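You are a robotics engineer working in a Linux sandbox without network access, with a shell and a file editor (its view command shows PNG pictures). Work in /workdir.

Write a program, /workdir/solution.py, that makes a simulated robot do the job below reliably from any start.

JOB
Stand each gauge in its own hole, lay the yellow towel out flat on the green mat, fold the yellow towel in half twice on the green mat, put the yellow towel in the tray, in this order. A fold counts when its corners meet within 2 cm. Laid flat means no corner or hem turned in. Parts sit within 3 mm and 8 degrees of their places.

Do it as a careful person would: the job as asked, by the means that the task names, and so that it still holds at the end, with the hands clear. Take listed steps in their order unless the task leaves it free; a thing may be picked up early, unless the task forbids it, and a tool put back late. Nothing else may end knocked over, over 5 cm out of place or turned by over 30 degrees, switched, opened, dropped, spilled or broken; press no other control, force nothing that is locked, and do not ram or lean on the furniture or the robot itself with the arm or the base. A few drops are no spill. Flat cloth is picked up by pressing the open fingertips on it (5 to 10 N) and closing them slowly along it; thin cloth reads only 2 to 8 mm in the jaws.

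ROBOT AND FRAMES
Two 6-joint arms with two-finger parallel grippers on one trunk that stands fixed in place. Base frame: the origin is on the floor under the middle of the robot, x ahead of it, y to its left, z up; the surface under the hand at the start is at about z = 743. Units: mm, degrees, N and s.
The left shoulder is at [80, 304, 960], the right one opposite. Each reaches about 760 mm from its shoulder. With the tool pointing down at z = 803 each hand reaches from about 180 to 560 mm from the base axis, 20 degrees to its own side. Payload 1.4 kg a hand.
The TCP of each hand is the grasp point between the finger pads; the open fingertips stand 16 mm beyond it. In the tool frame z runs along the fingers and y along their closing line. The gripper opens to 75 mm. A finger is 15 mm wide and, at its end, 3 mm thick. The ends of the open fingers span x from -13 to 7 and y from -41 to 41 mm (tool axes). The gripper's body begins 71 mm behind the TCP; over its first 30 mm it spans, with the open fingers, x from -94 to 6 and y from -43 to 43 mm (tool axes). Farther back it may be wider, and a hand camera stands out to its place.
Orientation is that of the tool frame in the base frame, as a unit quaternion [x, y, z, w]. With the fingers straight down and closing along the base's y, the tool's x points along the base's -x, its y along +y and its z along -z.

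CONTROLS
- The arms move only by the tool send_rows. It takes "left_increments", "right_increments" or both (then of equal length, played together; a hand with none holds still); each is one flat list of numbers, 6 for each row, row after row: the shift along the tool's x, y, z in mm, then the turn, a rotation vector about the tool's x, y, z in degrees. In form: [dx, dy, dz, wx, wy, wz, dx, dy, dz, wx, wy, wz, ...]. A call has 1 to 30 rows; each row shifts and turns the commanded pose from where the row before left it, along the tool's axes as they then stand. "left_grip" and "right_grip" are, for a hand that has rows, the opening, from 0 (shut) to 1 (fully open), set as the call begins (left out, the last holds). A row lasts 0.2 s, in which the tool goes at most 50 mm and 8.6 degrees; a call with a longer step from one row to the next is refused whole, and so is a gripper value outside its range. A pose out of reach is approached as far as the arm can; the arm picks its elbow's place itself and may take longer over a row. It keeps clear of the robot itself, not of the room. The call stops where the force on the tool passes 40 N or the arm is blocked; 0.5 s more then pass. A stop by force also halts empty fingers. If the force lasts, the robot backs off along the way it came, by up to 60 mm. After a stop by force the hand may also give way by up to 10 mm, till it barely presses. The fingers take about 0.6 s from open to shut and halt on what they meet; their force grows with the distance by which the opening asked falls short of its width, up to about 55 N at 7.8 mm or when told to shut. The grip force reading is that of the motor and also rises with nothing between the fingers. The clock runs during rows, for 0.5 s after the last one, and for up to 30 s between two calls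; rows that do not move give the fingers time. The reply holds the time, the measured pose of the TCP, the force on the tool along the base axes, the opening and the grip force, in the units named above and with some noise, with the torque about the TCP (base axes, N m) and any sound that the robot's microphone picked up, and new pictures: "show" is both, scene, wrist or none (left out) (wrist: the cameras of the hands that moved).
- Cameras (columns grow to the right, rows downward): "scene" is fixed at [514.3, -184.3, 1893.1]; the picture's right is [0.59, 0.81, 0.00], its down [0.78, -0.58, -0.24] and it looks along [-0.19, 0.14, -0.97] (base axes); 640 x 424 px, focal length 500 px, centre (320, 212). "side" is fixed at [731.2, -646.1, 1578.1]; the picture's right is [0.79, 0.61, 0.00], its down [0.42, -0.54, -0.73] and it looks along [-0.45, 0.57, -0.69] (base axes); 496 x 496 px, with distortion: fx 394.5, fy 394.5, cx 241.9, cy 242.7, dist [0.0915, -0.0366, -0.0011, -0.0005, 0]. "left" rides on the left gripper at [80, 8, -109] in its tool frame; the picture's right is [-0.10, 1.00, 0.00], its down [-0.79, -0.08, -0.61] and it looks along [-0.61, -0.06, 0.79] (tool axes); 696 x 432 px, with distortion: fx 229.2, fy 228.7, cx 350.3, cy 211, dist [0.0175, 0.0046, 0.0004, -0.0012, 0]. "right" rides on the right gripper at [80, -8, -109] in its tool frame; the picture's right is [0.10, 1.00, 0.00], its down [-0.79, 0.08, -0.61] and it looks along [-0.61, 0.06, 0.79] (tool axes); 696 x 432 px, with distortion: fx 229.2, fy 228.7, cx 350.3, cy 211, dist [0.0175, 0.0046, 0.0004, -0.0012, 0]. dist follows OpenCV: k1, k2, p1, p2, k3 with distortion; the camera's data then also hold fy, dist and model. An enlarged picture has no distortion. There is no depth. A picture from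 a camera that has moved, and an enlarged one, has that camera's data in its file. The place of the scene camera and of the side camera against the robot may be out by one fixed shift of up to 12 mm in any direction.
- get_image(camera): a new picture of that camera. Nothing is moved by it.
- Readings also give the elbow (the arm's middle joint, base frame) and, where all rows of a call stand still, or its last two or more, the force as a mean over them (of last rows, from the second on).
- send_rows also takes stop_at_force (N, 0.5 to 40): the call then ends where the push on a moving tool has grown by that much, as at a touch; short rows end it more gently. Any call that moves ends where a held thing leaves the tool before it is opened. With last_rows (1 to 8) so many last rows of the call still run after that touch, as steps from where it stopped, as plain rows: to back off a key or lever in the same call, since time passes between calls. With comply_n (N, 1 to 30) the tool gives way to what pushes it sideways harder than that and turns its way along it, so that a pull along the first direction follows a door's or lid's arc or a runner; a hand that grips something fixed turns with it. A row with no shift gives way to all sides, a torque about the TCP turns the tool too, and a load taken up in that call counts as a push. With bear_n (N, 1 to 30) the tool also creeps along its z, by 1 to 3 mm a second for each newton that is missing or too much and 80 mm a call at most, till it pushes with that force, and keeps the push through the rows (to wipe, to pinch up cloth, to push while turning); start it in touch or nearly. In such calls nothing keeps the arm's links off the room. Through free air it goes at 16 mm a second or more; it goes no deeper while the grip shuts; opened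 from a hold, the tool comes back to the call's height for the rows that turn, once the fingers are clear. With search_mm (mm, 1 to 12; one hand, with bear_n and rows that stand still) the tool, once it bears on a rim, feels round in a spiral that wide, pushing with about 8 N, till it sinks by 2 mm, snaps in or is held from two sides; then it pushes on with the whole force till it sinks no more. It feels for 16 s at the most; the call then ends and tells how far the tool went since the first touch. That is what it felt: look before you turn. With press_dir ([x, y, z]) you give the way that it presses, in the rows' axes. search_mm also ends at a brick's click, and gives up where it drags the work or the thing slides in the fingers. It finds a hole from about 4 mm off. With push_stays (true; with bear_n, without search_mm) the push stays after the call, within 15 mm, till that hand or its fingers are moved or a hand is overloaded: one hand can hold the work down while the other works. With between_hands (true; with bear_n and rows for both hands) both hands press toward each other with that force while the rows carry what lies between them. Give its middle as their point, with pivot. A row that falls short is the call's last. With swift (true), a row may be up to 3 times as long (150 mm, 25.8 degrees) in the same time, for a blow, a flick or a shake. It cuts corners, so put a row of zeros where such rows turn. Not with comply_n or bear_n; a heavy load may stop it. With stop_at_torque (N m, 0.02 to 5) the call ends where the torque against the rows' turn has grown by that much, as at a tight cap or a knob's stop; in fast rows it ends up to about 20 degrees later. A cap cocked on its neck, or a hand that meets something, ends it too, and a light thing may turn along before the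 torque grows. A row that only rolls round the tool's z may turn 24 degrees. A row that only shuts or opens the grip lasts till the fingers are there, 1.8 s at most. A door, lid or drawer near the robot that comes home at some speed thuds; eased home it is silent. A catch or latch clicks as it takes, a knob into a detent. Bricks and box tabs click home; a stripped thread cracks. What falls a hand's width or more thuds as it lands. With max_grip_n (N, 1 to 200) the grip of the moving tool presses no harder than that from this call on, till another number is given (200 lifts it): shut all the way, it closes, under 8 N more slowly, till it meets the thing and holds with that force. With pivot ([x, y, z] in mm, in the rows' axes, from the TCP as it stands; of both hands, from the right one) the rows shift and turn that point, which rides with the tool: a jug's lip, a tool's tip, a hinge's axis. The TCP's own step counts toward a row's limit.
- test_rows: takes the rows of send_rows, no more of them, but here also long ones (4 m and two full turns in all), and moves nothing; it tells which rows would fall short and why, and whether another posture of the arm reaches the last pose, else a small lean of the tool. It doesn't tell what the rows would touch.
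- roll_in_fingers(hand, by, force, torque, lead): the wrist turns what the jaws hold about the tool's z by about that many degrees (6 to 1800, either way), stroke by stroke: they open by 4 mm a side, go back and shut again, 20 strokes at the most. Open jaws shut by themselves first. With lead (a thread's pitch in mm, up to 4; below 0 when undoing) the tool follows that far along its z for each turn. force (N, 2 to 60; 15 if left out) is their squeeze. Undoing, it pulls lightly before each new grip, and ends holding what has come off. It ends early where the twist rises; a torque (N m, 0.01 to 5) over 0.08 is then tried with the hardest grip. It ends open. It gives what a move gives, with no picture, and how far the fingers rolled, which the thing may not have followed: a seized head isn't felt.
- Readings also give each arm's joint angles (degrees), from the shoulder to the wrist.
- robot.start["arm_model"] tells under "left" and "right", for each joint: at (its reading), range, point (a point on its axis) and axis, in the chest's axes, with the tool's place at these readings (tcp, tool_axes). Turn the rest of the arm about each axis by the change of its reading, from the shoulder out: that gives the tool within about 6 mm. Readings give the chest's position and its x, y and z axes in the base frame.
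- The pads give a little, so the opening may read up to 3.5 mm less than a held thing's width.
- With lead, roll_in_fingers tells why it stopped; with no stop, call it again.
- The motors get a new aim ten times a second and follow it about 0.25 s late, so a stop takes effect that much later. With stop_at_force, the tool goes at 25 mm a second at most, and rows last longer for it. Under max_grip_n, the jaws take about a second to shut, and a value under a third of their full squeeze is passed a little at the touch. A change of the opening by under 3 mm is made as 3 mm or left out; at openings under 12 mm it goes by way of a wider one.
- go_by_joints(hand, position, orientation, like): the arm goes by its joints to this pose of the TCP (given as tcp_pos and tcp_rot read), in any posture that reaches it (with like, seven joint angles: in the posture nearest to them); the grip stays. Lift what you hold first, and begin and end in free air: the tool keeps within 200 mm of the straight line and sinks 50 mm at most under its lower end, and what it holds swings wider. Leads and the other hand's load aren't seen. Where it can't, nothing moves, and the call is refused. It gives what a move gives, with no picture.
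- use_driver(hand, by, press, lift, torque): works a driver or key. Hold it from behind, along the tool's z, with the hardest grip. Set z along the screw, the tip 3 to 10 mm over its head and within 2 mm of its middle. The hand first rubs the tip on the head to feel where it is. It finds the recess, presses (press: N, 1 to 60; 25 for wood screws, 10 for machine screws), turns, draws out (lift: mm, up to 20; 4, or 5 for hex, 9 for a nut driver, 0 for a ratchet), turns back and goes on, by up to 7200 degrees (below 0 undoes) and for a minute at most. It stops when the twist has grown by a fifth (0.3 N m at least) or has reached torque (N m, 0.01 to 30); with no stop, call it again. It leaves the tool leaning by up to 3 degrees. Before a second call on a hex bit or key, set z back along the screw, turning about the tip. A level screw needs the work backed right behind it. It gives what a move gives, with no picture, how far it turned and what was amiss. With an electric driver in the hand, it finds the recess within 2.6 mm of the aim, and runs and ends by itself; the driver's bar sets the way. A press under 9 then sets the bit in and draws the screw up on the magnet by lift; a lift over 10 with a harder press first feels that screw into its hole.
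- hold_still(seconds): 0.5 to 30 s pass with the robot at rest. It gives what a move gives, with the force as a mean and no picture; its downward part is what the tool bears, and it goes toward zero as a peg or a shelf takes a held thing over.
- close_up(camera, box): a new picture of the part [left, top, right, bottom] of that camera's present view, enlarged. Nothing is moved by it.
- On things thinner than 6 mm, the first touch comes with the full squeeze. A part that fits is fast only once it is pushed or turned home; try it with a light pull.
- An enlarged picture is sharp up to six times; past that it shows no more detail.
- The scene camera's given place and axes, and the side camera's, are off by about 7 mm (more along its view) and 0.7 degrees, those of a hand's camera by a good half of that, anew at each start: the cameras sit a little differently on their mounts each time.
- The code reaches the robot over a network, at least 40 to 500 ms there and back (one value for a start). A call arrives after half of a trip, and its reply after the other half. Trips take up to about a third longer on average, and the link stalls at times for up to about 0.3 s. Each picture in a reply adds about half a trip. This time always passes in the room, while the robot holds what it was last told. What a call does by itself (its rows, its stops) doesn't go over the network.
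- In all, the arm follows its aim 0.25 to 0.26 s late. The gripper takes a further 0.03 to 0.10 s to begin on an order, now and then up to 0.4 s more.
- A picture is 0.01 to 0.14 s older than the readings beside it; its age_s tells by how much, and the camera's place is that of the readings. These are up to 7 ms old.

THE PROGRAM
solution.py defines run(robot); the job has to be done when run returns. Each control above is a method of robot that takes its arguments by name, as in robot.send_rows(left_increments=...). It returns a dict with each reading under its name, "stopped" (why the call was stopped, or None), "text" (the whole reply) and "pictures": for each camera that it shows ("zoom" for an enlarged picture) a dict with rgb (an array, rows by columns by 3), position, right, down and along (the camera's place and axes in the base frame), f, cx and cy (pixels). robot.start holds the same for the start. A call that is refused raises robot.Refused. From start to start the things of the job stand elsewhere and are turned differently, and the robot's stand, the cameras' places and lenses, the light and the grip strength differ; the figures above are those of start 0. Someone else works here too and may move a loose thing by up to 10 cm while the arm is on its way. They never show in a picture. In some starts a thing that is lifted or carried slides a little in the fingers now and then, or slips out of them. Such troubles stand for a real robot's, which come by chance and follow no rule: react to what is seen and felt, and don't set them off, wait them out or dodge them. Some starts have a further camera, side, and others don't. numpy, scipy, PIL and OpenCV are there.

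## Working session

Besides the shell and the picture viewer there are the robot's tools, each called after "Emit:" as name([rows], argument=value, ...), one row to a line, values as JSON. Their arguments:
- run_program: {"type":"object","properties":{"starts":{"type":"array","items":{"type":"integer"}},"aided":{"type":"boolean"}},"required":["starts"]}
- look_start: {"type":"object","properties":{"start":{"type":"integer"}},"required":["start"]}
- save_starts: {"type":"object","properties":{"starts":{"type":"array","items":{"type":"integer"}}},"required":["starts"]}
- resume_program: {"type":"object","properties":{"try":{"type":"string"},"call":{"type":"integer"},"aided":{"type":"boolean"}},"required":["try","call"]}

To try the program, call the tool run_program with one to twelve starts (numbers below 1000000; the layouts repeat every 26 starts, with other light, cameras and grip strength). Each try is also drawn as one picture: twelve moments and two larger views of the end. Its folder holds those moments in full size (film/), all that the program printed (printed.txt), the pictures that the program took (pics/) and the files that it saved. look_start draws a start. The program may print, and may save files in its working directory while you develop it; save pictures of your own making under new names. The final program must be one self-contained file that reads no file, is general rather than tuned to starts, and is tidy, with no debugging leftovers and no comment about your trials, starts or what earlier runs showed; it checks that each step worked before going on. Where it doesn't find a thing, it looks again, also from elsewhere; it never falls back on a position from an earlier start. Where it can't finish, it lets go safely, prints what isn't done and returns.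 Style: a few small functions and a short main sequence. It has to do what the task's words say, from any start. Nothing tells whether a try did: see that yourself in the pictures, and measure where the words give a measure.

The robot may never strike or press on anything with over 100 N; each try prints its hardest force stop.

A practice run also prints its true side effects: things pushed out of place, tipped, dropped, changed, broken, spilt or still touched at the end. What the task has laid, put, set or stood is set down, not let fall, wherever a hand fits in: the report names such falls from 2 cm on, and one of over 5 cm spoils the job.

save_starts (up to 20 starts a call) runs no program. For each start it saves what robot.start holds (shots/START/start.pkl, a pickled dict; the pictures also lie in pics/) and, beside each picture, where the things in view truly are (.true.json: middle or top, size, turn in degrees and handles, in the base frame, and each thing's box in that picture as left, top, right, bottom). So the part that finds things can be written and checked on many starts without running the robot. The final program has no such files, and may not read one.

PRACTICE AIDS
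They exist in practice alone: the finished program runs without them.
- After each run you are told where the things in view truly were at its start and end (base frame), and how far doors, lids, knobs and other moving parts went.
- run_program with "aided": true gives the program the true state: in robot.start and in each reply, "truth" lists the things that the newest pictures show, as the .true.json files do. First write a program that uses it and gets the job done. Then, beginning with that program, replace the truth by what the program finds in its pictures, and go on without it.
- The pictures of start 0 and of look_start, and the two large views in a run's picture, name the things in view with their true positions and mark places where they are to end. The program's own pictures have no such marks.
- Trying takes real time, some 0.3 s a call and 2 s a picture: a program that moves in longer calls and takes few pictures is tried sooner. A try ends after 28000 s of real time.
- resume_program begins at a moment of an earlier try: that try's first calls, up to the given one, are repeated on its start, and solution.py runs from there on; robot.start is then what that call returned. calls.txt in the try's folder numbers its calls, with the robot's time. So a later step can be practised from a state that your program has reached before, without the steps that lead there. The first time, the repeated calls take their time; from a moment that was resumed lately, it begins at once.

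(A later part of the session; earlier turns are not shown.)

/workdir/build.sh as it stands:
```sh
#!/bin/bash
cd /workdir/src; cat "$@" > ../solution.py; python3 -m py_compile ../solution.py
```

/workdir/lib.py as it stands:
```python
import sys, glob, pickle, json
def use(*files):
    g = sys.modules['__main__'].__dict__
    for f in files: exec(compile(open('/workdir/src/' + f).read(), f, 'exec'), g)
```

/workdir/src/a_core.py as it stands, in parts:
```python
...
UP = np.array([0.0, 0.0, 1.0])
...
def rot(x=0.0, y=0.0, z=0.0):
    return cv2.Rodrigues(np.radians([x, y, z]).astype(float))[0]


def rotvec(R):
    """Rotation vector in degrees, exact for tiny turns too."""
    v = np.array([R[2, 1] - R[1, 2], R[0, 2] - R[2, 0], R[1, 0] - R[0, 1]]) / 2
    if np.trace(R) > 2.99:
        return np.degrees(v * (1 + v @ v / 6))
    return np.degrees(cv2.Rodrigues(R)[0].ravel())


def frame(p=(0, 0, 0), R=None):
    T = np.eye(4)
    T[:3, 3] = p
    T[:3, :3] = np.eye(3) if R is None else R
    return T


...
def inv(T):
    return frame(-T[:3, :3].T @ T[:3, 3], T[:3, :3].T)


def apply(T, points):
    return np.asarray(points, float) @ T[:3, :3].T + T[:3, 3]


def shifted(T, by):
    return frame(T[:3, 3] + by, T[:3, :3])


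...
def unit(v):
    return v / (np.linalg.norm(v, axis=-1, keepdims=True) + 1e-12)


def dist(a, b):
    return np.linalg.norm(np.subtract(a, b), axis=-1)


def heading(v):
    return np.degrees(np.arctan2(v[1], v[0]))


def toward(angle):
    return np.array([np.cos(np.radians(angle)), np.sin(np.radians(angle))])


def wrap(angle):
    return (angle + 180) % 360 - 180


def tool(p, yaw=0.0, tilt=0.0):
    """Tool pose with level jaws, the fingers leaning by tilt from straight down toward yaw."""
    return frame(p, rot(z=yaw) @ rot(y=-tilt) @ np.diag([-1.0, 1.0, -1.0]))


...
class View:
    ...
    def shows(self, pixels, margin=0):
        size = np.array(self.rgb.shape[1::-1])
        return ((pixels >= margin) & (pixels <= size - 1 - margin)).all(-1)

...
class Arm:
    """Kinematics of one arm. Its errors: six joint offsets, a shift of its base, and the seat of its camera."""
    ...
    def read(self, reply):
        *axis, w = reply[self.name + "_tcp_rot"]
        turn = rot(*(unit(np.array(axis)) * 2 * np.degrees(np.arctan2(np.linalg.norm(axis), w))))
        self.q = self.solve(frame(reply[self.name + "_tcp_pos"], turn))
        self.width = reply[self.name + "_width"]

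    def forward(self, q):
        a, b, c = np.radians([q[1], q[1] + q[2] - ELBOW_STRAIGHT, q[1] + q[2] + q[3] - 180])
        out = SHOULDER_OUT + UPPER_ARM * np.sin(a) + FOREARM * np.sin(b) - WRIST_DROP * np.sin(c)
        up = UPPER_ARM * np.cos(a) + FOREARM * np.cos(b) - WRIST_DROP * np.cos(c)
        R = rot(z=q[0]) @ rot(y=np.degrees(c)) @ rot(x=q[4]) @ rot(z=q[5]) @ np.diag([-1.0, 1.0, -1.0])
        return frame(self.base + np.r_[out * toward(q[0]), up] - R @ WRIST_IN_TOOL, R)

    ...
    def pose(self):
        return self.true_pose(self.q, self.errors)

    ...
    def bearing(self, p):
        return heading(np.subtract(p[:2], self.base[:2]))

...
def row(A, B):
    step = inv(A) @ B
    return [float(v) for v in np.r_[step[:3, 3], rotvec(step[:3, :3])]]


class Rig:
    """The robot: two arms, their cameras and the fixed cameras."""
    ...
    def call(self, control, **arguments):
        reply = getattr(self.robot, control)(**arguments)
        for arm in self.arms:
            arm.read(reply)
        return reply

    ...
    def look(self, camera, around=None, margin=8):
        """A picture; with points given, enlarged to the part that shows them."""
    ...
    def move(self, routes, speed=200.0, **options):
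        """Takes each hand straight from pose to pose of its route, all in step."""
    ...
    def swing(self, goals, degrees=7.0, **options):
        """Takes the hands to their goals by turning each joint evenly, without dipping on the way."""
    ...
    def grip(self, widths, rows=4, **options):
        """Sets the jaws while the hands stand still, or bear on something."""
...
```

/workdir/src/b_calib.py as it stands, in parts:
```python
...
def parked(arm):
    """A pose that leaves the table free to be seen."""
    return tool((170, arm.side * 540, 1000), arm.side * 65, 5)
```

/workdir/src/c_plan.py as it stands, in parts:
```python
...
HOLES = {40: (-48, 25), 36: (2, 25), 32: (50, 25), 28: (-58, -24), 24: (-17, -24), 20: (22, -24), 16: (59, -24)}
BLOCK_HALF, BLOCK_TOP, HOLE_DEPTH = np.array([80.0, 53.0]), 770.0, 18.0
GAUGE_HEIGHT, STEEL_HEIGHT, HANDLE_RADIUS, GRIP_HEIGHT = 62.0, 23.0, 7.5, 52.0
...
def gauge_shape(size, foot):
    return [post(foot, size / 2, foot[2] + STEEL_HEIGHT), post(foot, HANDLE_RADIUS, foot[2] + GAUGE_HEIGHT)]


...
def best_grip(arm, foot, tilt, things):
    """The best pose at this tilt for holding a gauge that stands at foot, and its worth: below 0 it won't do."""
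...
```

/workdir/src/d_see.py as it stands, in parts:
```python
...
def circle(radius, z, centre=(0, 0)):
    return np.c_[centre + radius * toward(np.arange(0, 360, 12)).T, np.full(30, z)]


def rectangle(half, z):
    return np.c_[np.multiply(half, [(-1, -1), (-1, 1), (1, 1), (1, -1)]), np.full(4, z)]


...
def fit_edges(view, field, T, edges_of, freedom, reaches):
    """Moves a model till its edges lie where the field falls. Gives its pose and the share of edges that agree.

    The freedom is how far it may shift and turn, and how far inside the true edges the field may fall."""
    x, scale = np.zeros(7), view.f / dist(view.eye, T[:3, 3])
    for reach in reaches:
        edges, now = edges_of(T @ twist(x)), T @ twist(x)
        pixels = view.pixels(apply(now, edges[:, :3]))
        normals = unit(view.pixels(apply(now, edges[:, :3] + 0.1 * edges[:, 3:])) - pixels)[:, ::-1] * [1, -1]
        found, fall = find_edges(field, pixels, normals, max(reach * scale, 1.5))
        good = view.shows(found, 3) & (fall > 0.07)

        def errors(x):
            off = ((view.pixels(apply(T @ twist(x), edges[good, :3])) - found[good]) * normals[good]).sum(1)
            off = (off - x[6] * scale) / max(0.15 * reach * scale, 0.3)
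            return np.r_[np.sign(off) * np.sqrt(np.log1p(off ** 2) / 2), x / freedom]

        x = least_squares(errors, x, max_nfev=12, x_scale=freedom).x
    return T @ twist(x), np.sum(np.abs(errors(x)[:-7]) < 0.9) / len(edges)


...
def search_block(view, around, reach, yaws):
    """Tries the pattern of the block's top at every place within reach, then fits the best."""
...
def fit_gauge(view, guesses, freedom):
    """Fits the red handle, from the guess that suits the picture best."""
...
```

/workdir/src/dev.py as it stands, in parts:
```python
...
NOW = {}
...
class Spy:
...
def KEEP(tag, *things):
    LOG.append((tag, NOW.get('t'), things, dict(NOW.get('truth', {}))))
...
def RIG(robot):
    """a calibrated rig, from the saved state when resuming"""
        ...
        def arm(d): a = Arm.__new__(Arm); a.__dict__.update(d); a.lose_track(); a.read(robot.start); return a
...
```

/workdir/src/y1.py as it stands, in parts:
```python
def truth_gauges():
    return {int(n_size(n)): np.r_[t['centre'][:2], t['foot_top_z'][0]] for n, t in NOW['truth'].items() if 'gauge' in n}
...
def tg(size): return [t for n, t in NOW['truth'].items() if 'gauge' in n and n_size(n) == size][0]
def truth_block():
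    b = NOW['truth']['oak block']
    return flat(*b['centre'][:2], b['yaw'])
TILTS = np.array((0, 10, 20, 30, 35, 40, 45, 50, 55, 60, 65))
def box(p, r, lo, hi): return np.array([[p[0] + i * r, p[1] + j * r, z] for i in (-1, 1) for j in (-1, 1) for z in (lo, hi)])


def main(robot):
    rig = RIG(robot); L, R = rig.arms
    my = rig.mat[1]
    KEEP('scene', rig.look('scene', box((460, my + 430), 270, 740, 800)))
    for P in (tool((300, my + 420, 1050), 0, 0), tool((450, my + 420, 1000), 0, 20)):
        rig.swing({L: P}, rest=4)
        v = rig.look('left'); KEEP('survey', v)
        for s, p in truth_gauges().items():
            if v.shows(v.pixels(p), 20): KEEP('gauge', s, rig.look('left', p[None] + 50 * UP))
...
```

View /workdir/v/a.png

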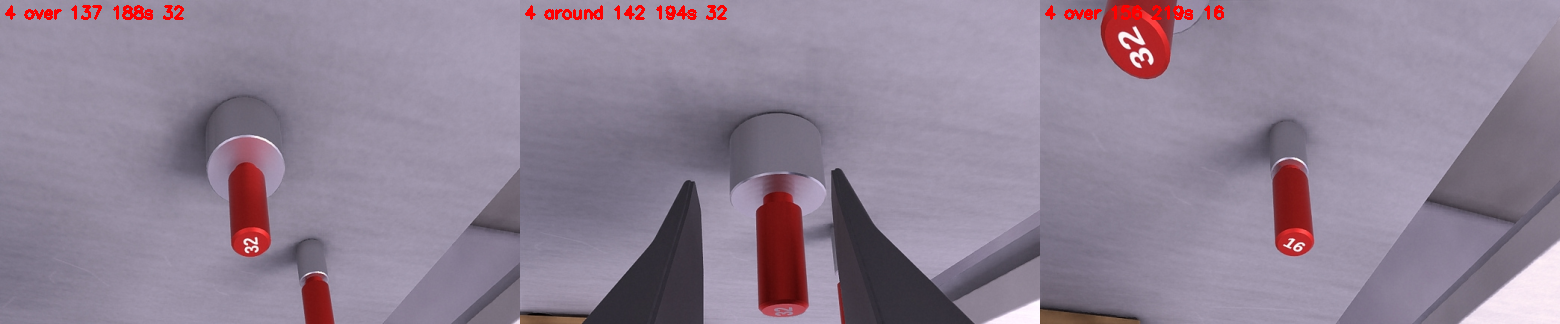

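```bash
cd /workdir && python3 - <<'E'
s=open('src/d_see.py').read()
s=s.replace("np.sum(np.abs(errors(x)[:-7]) < 0.9) / len(edges)","np.sum(np.abs(errors(x)[:-7]) < 0.9) / max(view.shows(found).sum(), 0.4 * len(edges))")
open('src/d_see.py','w').write(s)
s=open('src/y1.py').read()
open('src/y0.py','w').write(s[:s.index('def main')]+'''
def OUT(*a):
    print('[%s]' % NOW.get('t'), *[round(float(x), 2) if isinstance(x, (float, np.floating)) else x for x in a], file=open('out.txt', 'a'))
def tfoot(s):
    t = tg(s); return np.r_[t['centre'][:2], t['centre'][2] - 31]
''')
E
cat > src/y2.py <<'E'


def pick(rig, arm, foot, T):
    rig.swing({arm: shifted(T, 70 * UP)}, grips={arm: 42}, rest=3)
    view = rig.look(arm.name, box(foot, 30, 740, 802))
    G, share = fit_gauge(view, [frame(foot + (x, y, 0)) for x in range(-12, 13, 3) for y in range(-12, 13, 3)], (5, 5, 1.5, 0.3, 0.3))
    KEEP('over', view, G)
    OUT('over', G[:3, 3] - foot, share)
    for k in range(3):
        T = frame(apply(G, GRIP_HEIGHT * UP), T[:3, :3])
        rig.move({arm: [T]}, 100 if k == 0 else 40, rest=3)
        view = rig.look(arm.name, box(G[:3, 3], 14, 760, 808))
        G, share = fit_gauge(view, [shifted(G, (x, y, z)) for x in (-4, 0, 4) for y in (-4, 0, 4) for z in (-4, 0, 4)], (2.5, 2.5, 2.5, 0.3, 0.3))
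        KEEP('around', view, G)
        off = apply(G, GRIP_HEIGHT * UP) - arm.at
        OUT(' around', G[:3, 3] - foot, share, 'off', off)
        if np.linalg.norm(off) < 3: break
    held = inv(arm.pose) @ G
    rig.grip({arm: 0}, 1)
    held[1, 3] = 0
    return held


def see_both(rig, arm, size, B, held, tag):
    hole = apply(B, np.r_[HOLES[size], 0])
    G = arm.pose @ held
    view = rig.look(arm.name, np.vstack([box(hole, 40, 770, 770), apply(G, circle(12, 70))]))
    B, m = search_block(view, B[:2, 3], 16, [heading(B[:, 0])])
    yaw = frame(R=rot(z=heading(arm.pose[:, 1]) - 90 - heading(G[:, 0])))
    G = G @ yaw
    guesses = [G @ frame((0, 0, z)) @ frame(GRIP_HEIGHT * UP, rot(y=a)) @ frame(-GRIP_HEIGHT * UP) for z in (0, -4, -8) for a in (0, -6, 6)]
    G2, n = fit_gauge(view, [G], (1, 1, 2, 1, 2.5))
    KEEP(tag, size, view, B, G2)
    rel = inv(B) @ G2
    hole = apply(B, np.r_[HOLES[size], 0])
    ax = rot(z=90 - heading(arm.pose[:, 1]))
    tr = np.array(tg(size)['centre']) - apply(truth_block(), np.r_[HOLES[size], 770]) - G2[:3, 2] * 31
    OUT('  ', tag, 'foot', ax @ (G2[:3, 3] - hole), 'true', ax @ tr, 'lean', np.degrees(ax @ G2[:3, 2])[:2], tg(size)['tilt'], 'chg', ax @ (G2 - G)[:3, 3], m, n, NOW['reply'][arm.name + '_wrist_force'])
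    return B, inv(arm.pose) @ G2


def insert(rig, arm, size, B, held, yaw, k_lean, short, sweep, down):
    u = np.r_[toward(yaw), 0]
    lean = k_lean * np.degrees(np.arccos(size / (size + 1)))

    def hand(offset, lean):
        G = arm.pose @ held
        axis = np.cos(np.radians(lean)) * B[:3, 2] + np.sin(np.radians(lean)) * u
        R = rot(*np.degrees(np.cross(G[:3, 2], axis))) @ G[:3, :3]
        T = frame(apply(B, np.r_[HOLES[size], 0]) + offset, R) @ inv(held)
        foot = T @ held[:, 3]
        turn = frame(foot[:3], rot(z=wrap(yaw + 90 - heading(T[:, 1])))) @ frame(-foot[:3])
        return turn @ T

    rig.move({arm: [hand(20 * UP - 8 * u, lean)]}, 100, rest=3)
    for k in range(4):
        B, held = see_both(rig, arm, size, B, held, 'hover')
        T = hand(-short * u, lean)
        ray = unit(apply(T, held[:3, 3]) - apply(T @ arm.mount, np.zeros(3)))
        start = hand(-short * u - 10 * ray + UP * 0, lean)
        e = apply(start, held[:3, 3]) - apply(arm.pose, held[:3, 3])
        if k and abs(e @ np.cross(UP, u)) < 0.8 and np.linalg.norm(e) < 3: break
        if k < 3: rig.move({arm: [start]}, 40, rest=3)
    rig.move({arm: [hand(-short * u, lean), hand(sweep * u - down * UP, lean)]}, 10, pressing=True)
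    B, held = see_both(rig, arm, size, B, held, 'swept')
    rig.move({arm: [hand(-12 * UP, lean / 3), hand(-22 * UP, 0)]}, 25, pressing=True)
    B, held = see_both(rig, arm, size, B, held, 'down')
    ok = tfoot(size)[2] < 756
    OUT('RESULT', size, 'params', k_lean, short, sweep, down, 'ok' if ok else 'FAIL', tfoot(size)[2], 'looks', k + 1)
    return B, held, ok


PARAMS = [(0.55, 2.5, 5, 7), (0.3, 2.5, 5, 7), (0.55, 4, 3, 5)]


def main(robot):
    rig = RIG(robot); L, R = rig.arms
    rig.look('scene')
    B = truth_block() @ frame(770 * UP); G = truth_gauges()
    H = {s: apply(B, np.r_[h, -18]) for s, h in HOLES.items()}
    for s in sorted(H, key=lambda s: -dist(H[s][:2], L.base[:2])):
        things = [(B, BLOCK_HALF, 0, 770)] + [x for k, p in G.items() if k != s for x in gauge_shape(k, p)]
        pk = [best_grip(L, G[s], t, things) for t in TILTS]; pl = [best_grip(L, H[s], t, things) for t in TILTS]
        pl2 = [best_grip(L, H[s] + np.r_[10 * toward(L.bearing(H[s])), 18], t - 10, things) for t in TILTS]
        sc = np.array([min(a[0], b[0], c[0]) for a, b, c in zip(pk, pl, pl2)]); k = np.argmax(sc - TILTS / 10 * (sc > 3))
        P, Q = pk[k][1], pl[k][1]
        OUT('GAUGE', s, 'tilt', TILTS[k], sc[k])
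        held = pick(rig, L, G[s], P)
        rig.move({L: [shifted(L.pose, 80 * UP)]}, 150, rest=0)
        rig.swing({L: shifted(Q, 68 * UP)}, rest=3)
        B, held = see_both(rig, L, s, B, held, 'carried')
        for i, p in enumerate(PARAMS):
            if i: rig.move({L: [shifted(L.pose, 30 * UP)]}, 50)
            B, held, ok = insert(rig, L, s, B, held, heading(Q[:, 1]) - 90, *p)
        rig.grip({L: 30}, 1)
        rig.move({L: [shifted(L.pose, 70 * UP)]}, 150)
        G[s] = H[s]
    rig.swing({L: parked(L)})
    KEEP('end', rig.look('scene', box(B[:2, 3], 95, 770, 810)))
E
./build.sh a_core.py b_calib.py c_plan.py d_see.py dev.py y0.py y2.py
```

```text
(no output)
```

Emit:
run_program(starts=[0,7], aided=true)

```text
start 0: the program ran to its end; ended at 433 s after 341 calls; force stops 1, the hardest at 40 N; side effects: none; picture: runs/016_start0/film.png
truly, at the start (base frame, mm): oak block middle [548.0, 361.0, 755.0], turned 20.0 degrees; sixteen millimetre gauge middle [419.0, 350.0, 771.0], turned -100.0 degrees; twenty millimetre gauge middle [217.0, 445.0, 771.0], turned -179.0 degrees; twenty-four millimetre gauge middle [217.0, 301.0, 771.0], turned 148.0 degrees; twenty-eight millimetre gauge middle [251.0, 512.0, 771.0], turned 42.0 degrees; thirty-two millimetre gauge middle [412.0, 299.0, 771.0], turned -82.0 degrees; thirty-six millimetre gauge middle [451.0, 498.0, 771.0], turned 126.0 degrees; forty millimetre gauge middle [282.0, 368.0, 771.0], turned -151.0 degrees; yellow towel middle [333.0, -134.0, 763.0], its own corners [[322.0, -191.0, 744.0], [372.0, -224.0, 790.0], [435.0, -115.0, 744.0], [260.0, -10.0, 744.0]], 29% lying open; green mat top [455.0, 0.0, 743.0], turned -90.0 degrees; tray top [370.0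, -385.0, 744.0], turned -90.0 degrees
truly, at the end (base frame, mm): oak block middle [548.0, 361.0, 755.0], turned 20.0 degrees; sixteen millimetre gauge middle [603.0, 364.0, 778.0], turned -96.0 degrees; twenty millimetre gauge middle [577.0, 346.0, 783.0], turned 62.0 degrees; twenty-four millimetre gauge middle [217.0, 301.0, 771.0], turned 148.0 degrees; twenty-eight millimetre gauge middle [535.0, 320.0, 801.0], turned 24.0 degrees; thirty-two millimetre gauge middle [586.0, 402.0, 783.0], turned -71.0 degrees; thirty-six millimetre gauge middle [540.0, 385.0, 783.0], turned 109.0 degrees; forty millimetre gauge middle [493.0, 368.0, 783.0], turned 172.0 degrees; yellow towel middle [333.0, -134.0, 763.0], its own corners [[322.0, -191.0, 744.0], [372.0, -224.0, 790.0], [435.0, -115.0, 744.0], [260.0, -10.0, 744.0]], 29% lying open; green mat top [455.0, 0.0, 743.0], turned -90.0 degrees; tray top [370.0, -385.0, 744.0], turned -90.0 degrees; tray middle [370.0, -385.0, 755.0], turned -90.0 degrees
[15 18s] calib [455.8  -0.3  -0. ] 0.75 5 5
[304 387s] STOPPED stopped in row 4 (left hand): the force on the tool passed its limit at 40 N (the readings are from after the stop); the commanded pose is now the measured one
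real 895 cpu 20

start 7: the program ran to its end; ended at 460 s after 339 calls; force stops 0; side effects: none; picture: runs/016_start7/film.png
truly, at the start (base frame, mm): oak block middle [613.0, 405.0, 755.0], turned 13.0 degrees; sixteen millimetre gauge middle [356.0, 399.0, 771.0], turned 4.0 degrees; twenty millimetre gauge middle [457.0, 529.0, 771.0], turned -146.0 degrees; twenty-four millimetre gauge middle [474.0, 462.0, 771.0], turned 29.0 degrees; twenty-eight millimetre gauge middle [400.0, 371.0, 771.0], turned 151.0 degrees; thirty-two millimetre gauge middle [360.0, 500.0, 771.0], turned -91.0 degrees; thirty-six millimetre gauge middle [525.0, 589.0, 771.0], turned 156.0 degrees; forty millimetre gauge middle [330.0, 564.0, 771.0], turned -46.0 degrees; yellow towel middle [376.0, -97.0, 762.0], its own corners [[378.0, -144.0, 744.0], [473.0, -140.0, 744.0], [461.0, -54.0, 744.0], [324.0, 23.0, 744.0]], 31% lying open; green mat top [555.0, 50.0, 743.0], turned -90.0 degrees; tray top [470.0, -335.0, 744.0], turned -90.0 degrees
truly, at the end (base frame, mm): oak block middle [612.0, 405.0, 755.0], turned 14.0 degrees; sixteen millimetre gauge middle [728.0, 406.0, 748.0], turned 104.0 degrees; twenty millimetre gauge middle [662.0, 388.0, 801.0], turned -166.0 degrees; twenty-four millimetre gauge middle [601.0, 377.0, 783.0], turned 18.0 degrees; twenty-eight millimetre gauge middle [562.0, 368.0, 783.0], turned 149.0 degrees; thirty-two millimetre gauge middle [654.0, 441.0, 783.0], turned -112.0 degrees; thirty-six millimetre gauge middle [607.0, 429.0, 783.0], turned 137.0 degrees; forty millimetre gauge middle [559.0, 417.0, 783.0], turned -77.0 degrees; yellow towel middle [376.0, -97.0, 762.0], its own corners [[378.0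, -144.0, 744.0], [473.0, -140.0, 744.0], [461.0, -54.0, 744.0], [324.0, 23.0, 744.0]], 31% lying open; green mat top [555.0, 50.0, 743.0], turned -90.0 degrees; tray top [470.0, -335.0, 744.0], turned -90.0 degrees
[15 20s] calib [556.9  49.7  -0. ] 0.73 5 5
real 945 cpu 20
```

```bash
cd /workdir && grep -h "RESULT" runs/016_start*/out.txt | awk '{printf "%s:%s ", $4,$10} NR%21==0{print ""}'; head -52 runs/016_start0/out.txt | cut -c1-175 | sed 's/  */ /g'
```

```text
16:FAIL 16:FAIL 16:FAIL 32:FAIL 32:ok 32:ok 20:FAIL 20:FAIL 20:ok 36:FAIL 36:ok 36:ok 24:ok 24:ok 24:ok 28:FAIL 28:FAIL 28:FAIL 40:ok 40:ok 40:ok 
16:ok 16:FAIL 16:FAIL 32:ok 32:ok 32:ok 20:FAIL 20:FAIL 20:FAIL 36:ok 36:FAIL 36:ok 24:FAIL 24:FAIL 24:ok 40:ok 40:ok 40:ok 28:ok 28:FAIL 28:ok 
[19 23s] GAUGE 16 tilt 40 15.0
[21 26s] over [ 1.6 0.4 -0.7] 0.91
[23 29s] around [ 2.4 1.7 -1.4] 0.63 off [ 1.7 -0.4 -0.6]
[27 34s] carried foot [-11. 2.3 38.7] true [-13.4 2.7 40.1] lean [ 3.6 -0.4] 3 chg [ 0.3 0.3 -0.5] 0.99 0.64 [-12.6, 0.3, -2.0]
[29 36s] hover foot [-5.7 -1. 21.2] true [-8.1 -0.4 22.7] lean [11.9 -0.1] 10 chg [-0.4 0.2 0. ] 0.95 0.62 [-12.0, 0.0, -1.3]
[31 38s] hover foot [-19.7 0.3 1.9] true [-19.8 0.9 2.7] lean [18.8 -1.1] 9 chg [-5.7 0.8 2.1] 0.82 0.72 [13.0, 0.6, -2.2]
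[33 40s] hover foot [-14.6 -0.2 6.4] true [-13.1 0.3 5.9] lean [13.7 -0.5] 1 chg [-2.2 0.1 0.6] 0.87 0.74 [11.8, 0.1, -2.3]
[35 42s] hover foot [-8.1 0.7 4.8] true [-7.6 0.9 5.3] lean [ 7.5 -0.3] 2 chg [ 3.1 -0. -0.5] 0.89 0.66 [11.5, 1.0, -3.3]
[37 46s] swept foot [5.3 0.8 1. ] true [5.8 1.2 0.7] lean [12.4 -0.2] 1 chg [-1.8 0.1 0.2] 0.93 0.7 [-12.5, -2.6, 1.1]
[39 51s] down foot [16.3 0.8 0.8] true [16.6 1. 1.1] lean [-5.6 -0. ] 16 chg [ 1.8 -0. 0. ] 0.79 0.62 [-0.3, -0.7, 6.8]
[39 51s] RESULT 16 params 0.55 2.5 5 7 FAIL 771.0 looks 4
[42 55s] hover foot [-8.5 0.6 23.2] true [-7.3 0.8 23.2] lean [ 6.8 -0. ] 5 chg [-0.4 0.1 -0.3] 1.0 0.72 [-11.4, -0.5, 0.3]
[44 57s] hover foot [-12.1 0.6 2.7] true [-11.2 0.3 2.1] lean [ 4.7 -0.1] 6 chg [ 1.1 0.1 -0.3] 0.79 0.63 [-0.2, 0.0, 3.3]
[46 60s] swept foot [14.3 0.3 0.4] true [13.2 1. 1. ] lean [-1.2 0.2] 6 chg [ 5.9 -0. -0.4] 0.9 0.72 [-11.9, -0.7, 1.6]
[48 63s] down foot [22.7 -0.1 0.4] true [21.8 0.1 1. ] lean [-0.6 0.1] 11 chg [-3. -0. -0.1] 0.97 0.62 [3.9, 0.5, 5.1]
[48 63s] RESULT 16 params 0.3 2.5 5 7 FAIL 771.0 looks 2
[51 67s] hover foot [-8.9 -0.4 23.6] true [-8.1 -0.2 23.7] lean [11.8 -0.5] 1 chg [-1.1 0.4 0.3] 0.99 0.75 [-11.8, -0.2, -0.1]
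[53 69s] hover foot [-11.2 -0.5 1.7] true [-11.5 0.1 2.4] lean [ 8.9 -0.1] 1 chg [ 2.3 -0.1 -0.5] 0.8 0.65 [1.5, 0.1, 3.4]
[55 71s] hover foot [-13.5 -0.3 8.8] true [-12.7 0.1 8.8] lean [13. -0.3] 1 chg [-2.1 -0.1 0.2] 0.89 0.73 [-11.5, -1.5, -0.2]
[57 72s] hover foot [-12.4 -0.3 0.8] true [-12.6 0.3 1.4] lean [ 9.1 -0.3] 1 chg [ 2.5 0.1 -0.3] 0.8 0.66 [10.9, 0.0, -3.0]
[59 76s] swept foot [2.7 0.8 1. ] true [3.9 1.4 0.7] lean [12.2 -0.2] 1 chg [-1.8 0.4 0.7] 0.89 0.73 [-12.1, -2.3, 0.6]
[61 80s] down foot [16.6 1.2 0.7] true [17.7 0.8 1.2] lean [-5.9 0.2] 17 chg [ 1.4 -0.2 0.1] 0.83 0.57 [0.8, -0.7, 6.4]
[61 80s] RESULT 16 params 0.55 4 3 5 FAIL 771.0 looks 4
[63 83s] GAUGE 32 tilt 35 15.0
[65 85s] over [-0.1 -1. 1.1] 0.94
[67 87s] around [ 3.4 -1.5 -1. ] 0.96 off [ 1.7 -1.3 -1.4]
[71 93s] carried foot [-10.6 1.5 39.6] true [-13.6 2.6 41. ] lean [2.7 0.2] 3 chg [ 0.5 -0.5 -0.4] 0.67 0.95 [-12.9, -3.0, -3.3]
[73 94s] hover foot [-7.3 -1.4 19.7] true [-9.6 -0.4 20.3] lean [ 7.3 -0.4] 8 chg [0.3 0.1 0.2] 0.62 0.95 [-13.6, -1.7, -1.9]
[75 96s] hover foot [-9.1 -1.5 6.4] true [-11.1 -1.2 7.3] lean [ 8. -0.2] 8 chg [ 0.2 0.2 -0.2] 0.58 0.97 [0.1, 0.2, 1.7]
[77 98s] hover foot [-10. 1.3 4.2] true [-12.4 2.3 5.3] lean [ 7.8 -0.6] 8 chg [ 0.6 -0. 0.1] 0.54 0.96 [7.6, 0.7, -3.3]
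[79 99s] hover foot [-10. 1.4 4.2] true [-12.6 2.3 5.3] lean [ 8. -0.5] 8 chg [ 0.4 0. -0.2] 0.54 0.97 [12.7, 2.0, -3.5]
[81 102s] swept foot [5.7 1.3 1.1] true [3.2 1.2 2.2] lean [ 6.8 -0.2] 7 chg [ 0.3 -0. -0.2] 0.66 0.95 [-15.0, -2.3, -1.8]
[83 105s] down foot [ 8.6 1. -0.6] true [6.1 1.6 0. ] lean [-2.1 -0.2] 1 chg [ 0.9 -0.1 0.1] 0.65 0.98 [8.4, 2.5, 1.1]
[83 105s] RESULT 32 params 0.55 2.5 5 7 FAIL 770.0 looks 4
[86 109s] hover foot [-6.1 -0.4 24.2] true [-8.6 -0.2 25.1] lean [ 3.7 -0.3] 4 chg [0.4 0.2 0.2] 0.65 0.94 [-13.7, -1.6, -1.3]
[88 111s] hover foot [-9.6 -0.7 6.2] true [-12.3 -0.7 7.1] lean [ 4.6 -0.1] 5 chg [0.3 0.3 0.1] 0.56 0.98 [1.2, -0.2, 1.9]
[90 112s] hover foot [-12.5 -0.4 -0.1] true [-15.2 -0. 1.1] lean [ 4.6 -0.3] 5 chg [ 0.6 -0.2 0.1] 0.52 0.96 [11.6, 2.2, -3.6]
[92 114s] hover foot [-9.6 -0.2 10.1] true [-12.6 0.6 11.1] lean [ 3.9 -0.4] 4 chg [ 0.5 0.2 -0. ] 0.57 0.95 [0.3, -0.4, -6.6]
[94 118s] swept foot [ 2.9 0.6 -0.9] true [0.5 1. 0.1] lean [ 4.2 -0.3] 4 chg [0.2 0.3 0.1] 0.63 0.97 [-14.5, -3.7, 0.1]
[96 120s] down foot [ 4.1 0.1 -18.7] true [ 0.2 0.6 -18. ] lean [-1.1 -0.2] 0 chg [ 1.2 0.2 -0.2] 0.55 0.93 [10.6, 0.3, -1.9]
[96 120s] RESULT 32 params 0.3 2.5 5 7 ok 752.0 looks 4
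[99 124s] hover foot [-4.7 0.2 26.2] true [-7.2 1.2 27.2] lean [ 7.2 -0.3] 8 chg [-0.1 0.2 -0.1] 0.68 0.96 [-15.1, -2.9, -2.3]
[101 126s] hover foot [-11.5 -0.1 6.4] true [-14.8 0.5 7.3] lean [ 7.8 -0.2] 8 chg [ 0.1 -0.1 0. ] 0.51 0.96 [0.1, 0.3, 2.0]
[103 129s] swept foot [ 2.5 0.6 -3.4] true [-0.7 0.9 -2.7] lean [ 8.3 -0.4] 8 chg [ 0.5 0.2 -0.1] 0.61 0.96 [-15.5, -2.1, -1.5]
[105 132s] down foot [ 3.4 0.1 -18.8] true [ -0.1 0.7 -18. ] lean [-0.5 -0.4] 0 chg [ 1. 0. -0.2] 0.55 0.97 [11.0, 2.0, -2.6]
[105 132s] RESULT 32 params 0.55 4 3 5 ok 752.0 looks 2
[107 135s] GAUGE 20 tilt 40 8.95
[109 140s] over [-2.1 3.1 -0.4] 0.81
[111 142s] around [ 1.5 -0.4 -0.2] 0.64 off [ 1.9 -5.2 1.6]
[113 143s] around [-1.2 3.2 -0.4] 0.91 off [-3.4 3.2 -2. ]
[115 145s] around [ 2.3 -1.1 0.1] 0.66 off [ 3.5 -3.7 1.2]
[119 152s] carried foot [-11.1 4.8 42.3] true [-8.8 4.8 42. ] lean [ 2.5 -0.1] 1 chg [ 1. -0.3 -0.1] 0.7 0.71 [-10.5, -0.3, 0.1]
```

```bash
cd /workdir && cat > src/y3.py <<'E'


def main(robot):
    rig = Rig(robot); L, R = rig.arms
    D = []
    for r, tilt in ((250, 0), (420, 10), (540, 30), (640, 50)):
        rig.swing({a: tool((60 + r * 0.95, a.side * (300 - r * 0.3), 900), -a.side * 18, tilt) for a in rig.arms}, rest=4)
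        def step(d, rest=0, rows=1):
            k = {}
            for a in rig.arms:
                k[a.name + '_increments'] = row(a.forward(a.command), a.forward(a.command + d)) + [0.0] * 6 * rest
                a.command = a.command + d
            rep = rig.call('send_rows', **k)
            D.append([r, rep['time'], np.array([L.command, R.command]), np.array([L.q, R.q]), rep['left_wrist_force'], rep['left_ft_torque'], rep['left_joint angles']])
        s = np.array([0.1, 0.3, 0.25, 0.25, 0.2, 0.2]) * [1, -1, 1, 1, 1, 1]
        for sign, n in ((1, 10), (-1, 18), (1, 18)):
            for i in range(n): step(sign * s)
            step(0 * s); step(0 * s, 15)
        for k in (-14, 14, -14, 14):
            step(k * s); step(0 * s); step(0 * s, 5)
    pickle.dump(D, open('id.pkl', 'wb'))
E
./build.sh a_core.py b_calib.py dev.py y3.py
```

```text
(no output)
```

Emit:
run_program(starts=[0,7], aided=true)

```text
start 0: the program ran to its end; ended at 264 s after 260 calls; force stops 0; side effects: none; picture: runs/017_start0/film.png
truly, at the start (base frame, mm): oak block middle [548.0, 361.0, 755.0], turned 20.0 degrees; sixteen millimetre gauge middle [419.0, 350.0, 771.0], turned -100.0 degrees; twenty millimetre gauge middle [217.0, 445.0, 771.0], turned -179.0 degrees; twenty-four millimetre gauge middle [217.0, 301.0, 771.0], turned 148.0 degrees; twenty-eight millimetre gauge middle [251.0, 512.0, 771.0], turned 42.0 degrees; thirty-two millimetre gauge middle [412.0, 299.0, 771.0], turned -82.0 degrees; thirty-six millimetre gauge middle [451.0, 498.0, 771.0], turned 126.0 degrees; forty millimetre gauge middle [282.0, 368.0, 771.0], turned -151.0 degrees; yellow towel middle [333.0, -134.0, 763.0], its own corners [[322.0, -191.0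, 744.0], [372.0, -224.0, 790.0], [435.0, -115.0, 744.0], [260.0, -10.0, 744.0]], 29% lying open; green mat top [455.0, 0.0, 743.0], turned -90.0 degrees; tray top [370.0, -385.0, 744.0], turned -90.0 degrees
truly, at the end (base frame, mm): oak block middle [548.0, 361.0, 755.0], turned 20.0 degrees; sixteen millimetre gauge middle [419.0, 350.0, 771.0], turned -100.0 degrees; twenty millimetre gauge middle [217.0, 445.0, 771.0], turned -179.0 degrees; twenty-four millimetre gauge middle [217.0, 301.0, 771.0], turned 148.0 degrees; twenty-eight millimetre gauge middle [251.0, 512.0, 771.0], turned 42.0 degrees; thirty-two millimetre gauge middle [412.0, 299.0, 771.0], turned -82.0 degrees; thirty-six millimetre gauge middle [451.0, 498.0, 771.0], turned 126.0 degrees; forty millimetre gauge middle [282.0, 368.0, 771.0], turned -151.0 degrees; yellow towel middle [333.0, -134.0, 763.0], its own corners [[322.0, -191.0, 744.0], [372.0, -224.0, 790.0], [435.0, -115.0, 744.0], [260.0, -10.0, 744.0]], 29% lying open; green mat top [455.0, 0.0, 743.0], turned -90.0 degrees; tray top [370.0, -385.0, 744.0], turned -90.0 degrees; tray middle [370.0, -385.0, 755.0], turned -90.0 degrees
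real 326 cpu 1

start 7: the program ran to its end; ended at 291 s after 260 calls; force stops 0; side effects: none; picture: runs/017_start7/film.png
truly, at the start (base frame, mm): oak block middle [613.0, 405.0, 755.0], turned 13.0 degrees; sixteen millimetre gauge middle [356.0, 399.0, 771.0], turned 4.0 degrees; twenty millimetre gauge middle [457.0, 529.0, 771.0], turned -146.0 degrees; twenty-four millimetre gauge middle [474.0, 462.0, 771.0], turned 29.0 degrees; twenty-eight millimetre gauge middle [400.0, 371.0, 771.0], turned 151.0 degrees; thirty-two millimetre gauge middle [360.0, 500.0, 771.0], turned -91.0 degrees; thirty-six millimetre gauge middle [525.0, 589.0, 771.0], turned 156.0 degrees; forty millimetre gauge middle [330.0, 564.0, 771.0], turned -46.0 degrees; yellow towel middle [376.0, -97.0, 762.0], its own corners [[378.0, -144.0, 744.0], [473.0, -140.0, 744.0], [461.0, -54.0, 744.0], [324.0, 23.0, 744.0]], 31% lying open; green mat top [555.0, 50.0, 743.0], turned -90.0 degrees; tray top [470.0, -335.0, 744.0], turned -90.0 degrees
truly, at the end (base frame, mm): oak block middle [613.0, 405.0, 755.0], turned 13.0 degrees; sixteen millimetre gauge middle [356.0, 399.0, 771.0], turned 4.0 degrees; twenty millimetre gauge middle [457.0, 529.0, 771.0], turned -146.0 degrees; twenty-four millimetre gauge middle [474.0, 462.0, 771.0], turned 29.0 degrees; twenty-eight millimetre gauge middle [400.0, 371.0, 771.0], turned 151.0 degrees; thirty-two millimetre gauge middle [360.0, 500.0, 771.0], turned -91.0 degrees; thirty-six millimetre gauge middle [525.0, 589.0, 771.0], turned 156.0 degrees; forty millimetre gauge middle [330.0, 564.0, 771.0], turned -46.0 degrees; yellow towel middle [376.0, -97.0, 762.0], its own corners [[378.0, -144.0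, 744.0], [473.0, -140.0, 744.0], [461.0, -54.0, 744.0], [324.0, 23.0, 744.0]], 31% lying open; green mat top [555.0, 50.0, 743.0], turned -90.0 degrees; tray top [470.0, -335.0, 744.0], turned -90.0 degrees; tray middle [470.0, -335.0, 755.0], turned -90.0 degrees
real 343 cpu 1
```

```bash
cd /workdir && cat > t20.py <<'E'
import pickle,numpy as np,cv2
im=np.full((4*220,6*260,3),255,np.uint8)
for st,cols in((0,((0,0,255),(0,140,255))),(7,((255,0,0),(0,160,0)))):
    D=pickle.load(open(f'runs/017_start{st}/id.pkl','rb'))
    for i,r in enumerate((250,420,540,640)):
        d=[x for x in D if x[0]==r];C=np.array([x[2] for x in d]);Q=np.array([x[3] for x in d])
        for j in range(6):
            cv2.rectangle(im,(j*260,i*220),(j*260+259,i*220+219),(0,0,0))
            sc=(120,45,55,60,70,70)[j]
            for g in np.arange(-2,2.1,0.5):
                if abs(g*sc)<110: cv2.line(im,(j*260,int(i*220+110-g*sc)),(j*260+259,int(i*220+110-g*sc)),(220,220,220) if g else (120,120,120))
            for a in range(2):
                e=(C-Q)[:,a,j];P=np.c_[j*260+np.arange(len(e))*4,i*220+110-e*sc].astype(np.int32)
                cv2.polylines(im,[P],False,cols[a],1,cv2.LINE_AA)
cv2.imwrite('v/a.png',im)
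E
python3 t20.py
```

```text
(no output)
```

View /workdir/v/a.png

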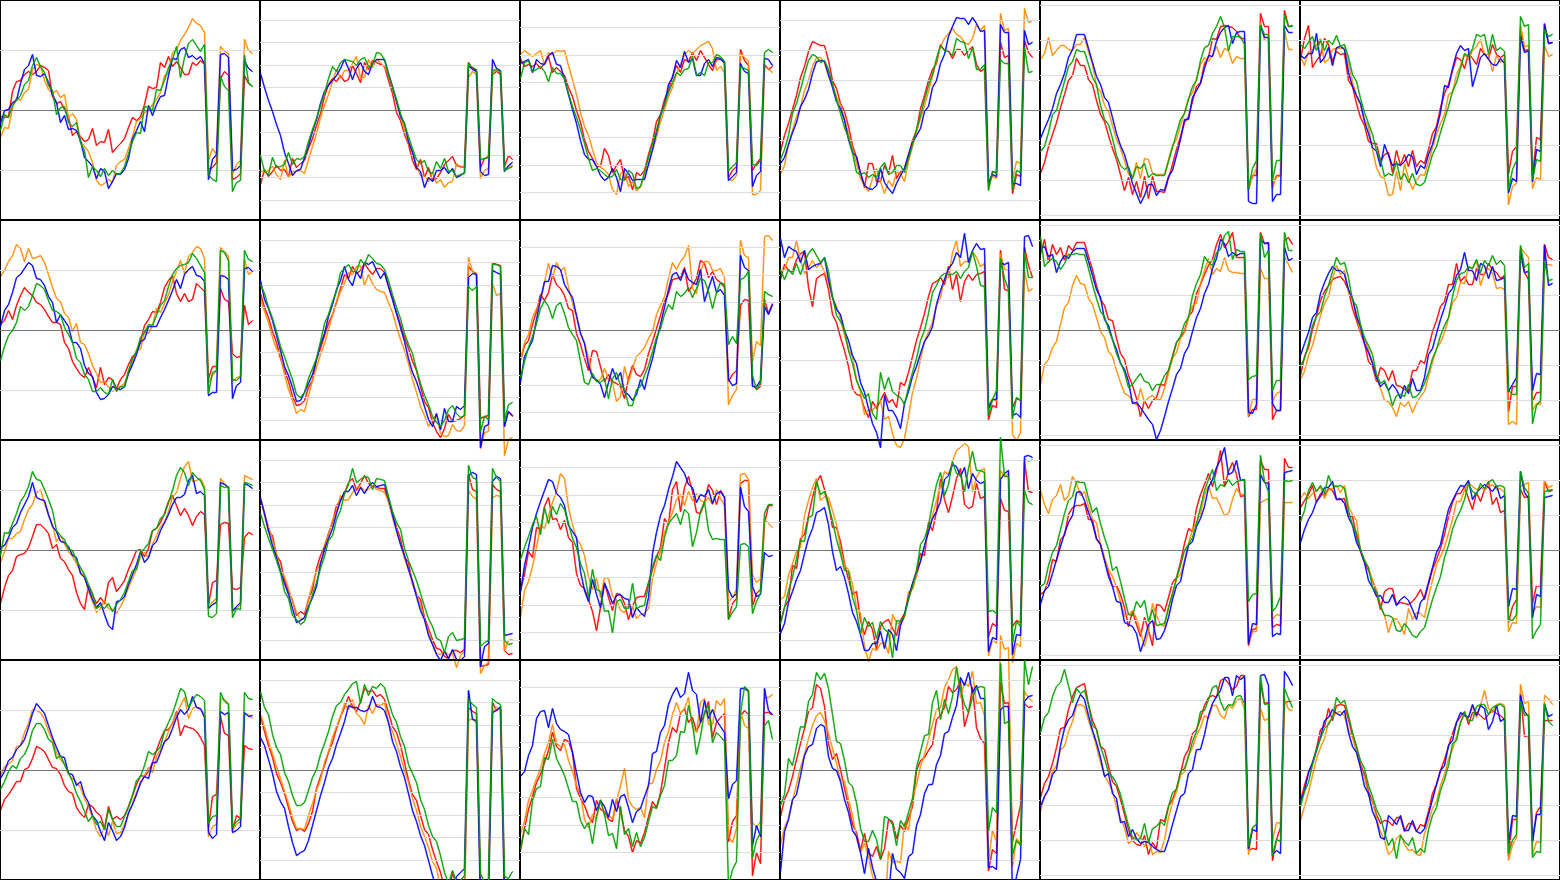

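```bash
cd /workdir && cat > t21.py <<'E'
from lib import *
use('a_core.py','dev.py')
np.set_printoptions(precision=2)
def jac(a,q):
    T=a.forward(q);J=[]
    for j in range(6):
        d=np.zeros(6);d[j]=0.01;T2=a.forward(q+d)
        J.append(np.r_[(T2-T)[:3,3]/1000,np.radians(rotvec(T2[:3,:3]@T[:3,:3].T))]/np.radians(0.01))
    return np.array(J)
for st in(0,7):
    a=Arm('left',pickle.load(open(f'shots/{st}/start.pkl','rb')))
    D=pickle.load(open(f'runs/017_start{st}/id.pkl','rb'))
    for r in(250,420,540,640):
        d=[x for x in D if x[0]==r];E=np.array([x[2][0]-x[3][0] for x in d]);Tq=np.array([-jac(a,x[3][0])@np.r_[x[4],x[5]] for x in d])
        K=[np.polyfit(Tq[:,j],E[:,j],1) for j in range(6)]
        print(st,r,'k',np.array([1/k[0] for k in K]),'off',np.array([k[1] for k in K]),'res',np.array([np.std(E[:,j]-np.polyval(K[j],Tq[:,j])) for j in range(6)]))
        s=np.array([1,-1,1,1,1,1]);lo=Tq[26:32].mean(0)*s;hi=Tq[46:52].mean(0)*s
        print('   fric',(hi-lo)/2,'mid',(hi+lo)/2*s,'fast',(Tq[[57,63]].mean(0)-Tq[[54,60]].mean(0))*s/2, d[0][3][0].round())
print(np.array([x[6] for x in d[42:52]]));print(np.array([x[3][0] for x in d[42:52]]))
E
python3 t21.py
```

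```text
0 250 k [ 1.   -0.62  2.47  1.84  0.26  0.12] off [-0.01 -0.39 -0.09 -0.12 -0.11  0.14] res [0.2  0.28 0.18 0.35 0.41 0.5 ]
   fric [ 0.23 -0.61  2.31  1.66  0.23  0.03] mid [ 0.06 -0.1  -0.21 -0.1   0.04 -0.01] fast [ 0.09 -0.67  2.3   1.58  0.15  0.07] [-18.   8. 115.  57.   0.  -0.]
0 420 k [ 1.39 -0.77  3.58  2.46  0.23  0.12] off [-0.01 -0.43  0.03  0.01  0.14  0.11] res [0.15 0.71 0.24 0.41 0.43 0.45]
   fric [ 0.33 -0.88  3.04  2.62  0.21  0.05] mid [ 0.01 -0.09  0.17  0.21  0.01 -0.  ] fast [ 0.2  -0.78  2.74  2.37  0.16  0.06] [-17.  35.  76.  62.   1.  -0.]
0 540 k [ 1.92 -0.97  3.63  2.64  0.23  0.1 ] off [-0.03 -0.52  0.07 -0.07  0.03  0.03] res [0.18 0.87 0.36 0.27 0.45 0.38]
   fric [ 0.43 -1.08  3.32  2.95  0.21  0.04] mid [ 0.02 -0.44 -0.32 -0.14  0.01 -0.01] fast [ 0.02 -0.78  2.87  2.65  0.09  0.06] [-17.  41.  65.  42.   2.   0.]
0 640 k [ 2.54 -0.84  3.    2.23  0.21  0.11] off [-0.04 -0.86  0.07  0.2   0.15  0.02] res [0.24 1.12 0.42 0.28 0.52 0.36]
   fric [ 0.3  -0.48  2.51  2.3   0.17  0.06] mid [ 0.04 -0.66 -0.71 -0.44  0.02 -0.01] fast [ 0.16 -0.71  2.88  2.57  0.13  0.05] [-17.  50.  60.  21.   1.   1.]
7 250 k [ 0.95 -0.74  2.46  1.65  0.31  0.12] off [-0.   -0.27 -0.09 -0.1   0.07  0.03] res [0.2  0.53 0.25 0.34 0.36 0.55]
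   fric [ 0.32 -0.71  2.51  1.81  0.3   0.03] mid [ 0.05 -0.06 -0.01  0.05  0.03 -0.02] fast [ 0.37 -0.72  2.67  1.88  0.35  0.02] [-18.   8. 116.  57.  -0.  -0.]
7 420 k [ 1.27 -0.81  3.39  2.32  0.25  0.12] off [-0.01 -0.43  0.01  0.1   0.    0.12] res [0.2  0.51 0.26 0.59 0.36 0.47]
   fric [ 0.41 -1.03  3.19  2.69  0.24  0.05] mid [-0.   -0.16 -0.06  0.02 -0.01 -0.  ] fast [ 0.44 -1.02  3.15  2.63  0.24  0.06] [-17.  32.  76.  61.   0.  -0.]
7 540 k [ 1.54 -1.06  3.56  2.34  0.25  0.09] off [ 0.03 -0.4   0.13 -0.2  -0.09  0.17] res [0.22 0.91 0.37 0.4  0.36 0.47]
   fric [ 0.48 -1.26  3.49  3.06  0.24  0.05] mid [-0.   -0.11  0.05  0.09  0.01 -0.02] fast [ 0.47 -0.47  2.34  2.27  0.24  0.03] [-17.  41.  65.  42.   2.   0.]
7 640 k [ 1.67 -1.25  3.49  2.2   0.24  0.1 ] off [ 0.01 -0.66  0.34 -0.34 -0.03  0.09] res [0.25 1.26 0.33 0.46 0.44 0.41]
   fric [ 0.48 -0.66  2.93  2.69  0.22  0.06] mid [ 0.14 -0.47 -0.51 -0.32  0.05 -0.02] fast [ 0.26 -0.8   2.93  2.62  0.18  0.05] [-17.  50.  58.  23.   1.   1.]
[[16.9 52.6  0.  56.3 20.9 90.5  0.3]
 [16.9 52.6  0.  56.9 21.  90.5  0.3]
 [16.8 52.6  0.  57.2 21.  90.6  0.6]
 [16.8 52.4  0.  57.7 21.1 90.8  0.8]
 [16.7 52.3  0.  57.7 21.4 90.8  1. ]
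 [16.6 51.8  0.  58.1 21.4 91.   1.4]
 [16.6 51.6  0.  58.5 21.9 91.3  1.5]
 [16.4 50.9  0.  58.9 22.  91.4  1.5]
 [16.4 50.8  0.  59.  22.2 91.4  1.7]
 [16.4 50.8  0.  59.  22.3 91.4  1.7]]
[[-16.85  52.64  56.26  21.05   0.5    0.25]
 [-16.84  52.65  56.85  21.07   0.53   0.26]
 [-16.83  52.67  57.16  21.13   0.63   0.62]
 [-16.79  52.29  57.92  20.9    0.74   0.67]
 [-16.65  52.29  57.78  21.28   0.76   0.92]
 [-16.59  51.7   58.35  21.32   0.95   1.42]
 [-16.6   51.57  58.45  21.91   1.41   1.5 ]
 [-16.41  50.89  58.89  22.04   1.33   1.47]
 [-16.4   50.81  59.01  22.25   1.39   1.7 ]
 [-16.33  50.71  59.1   22.25   1.34   1.66]]
```

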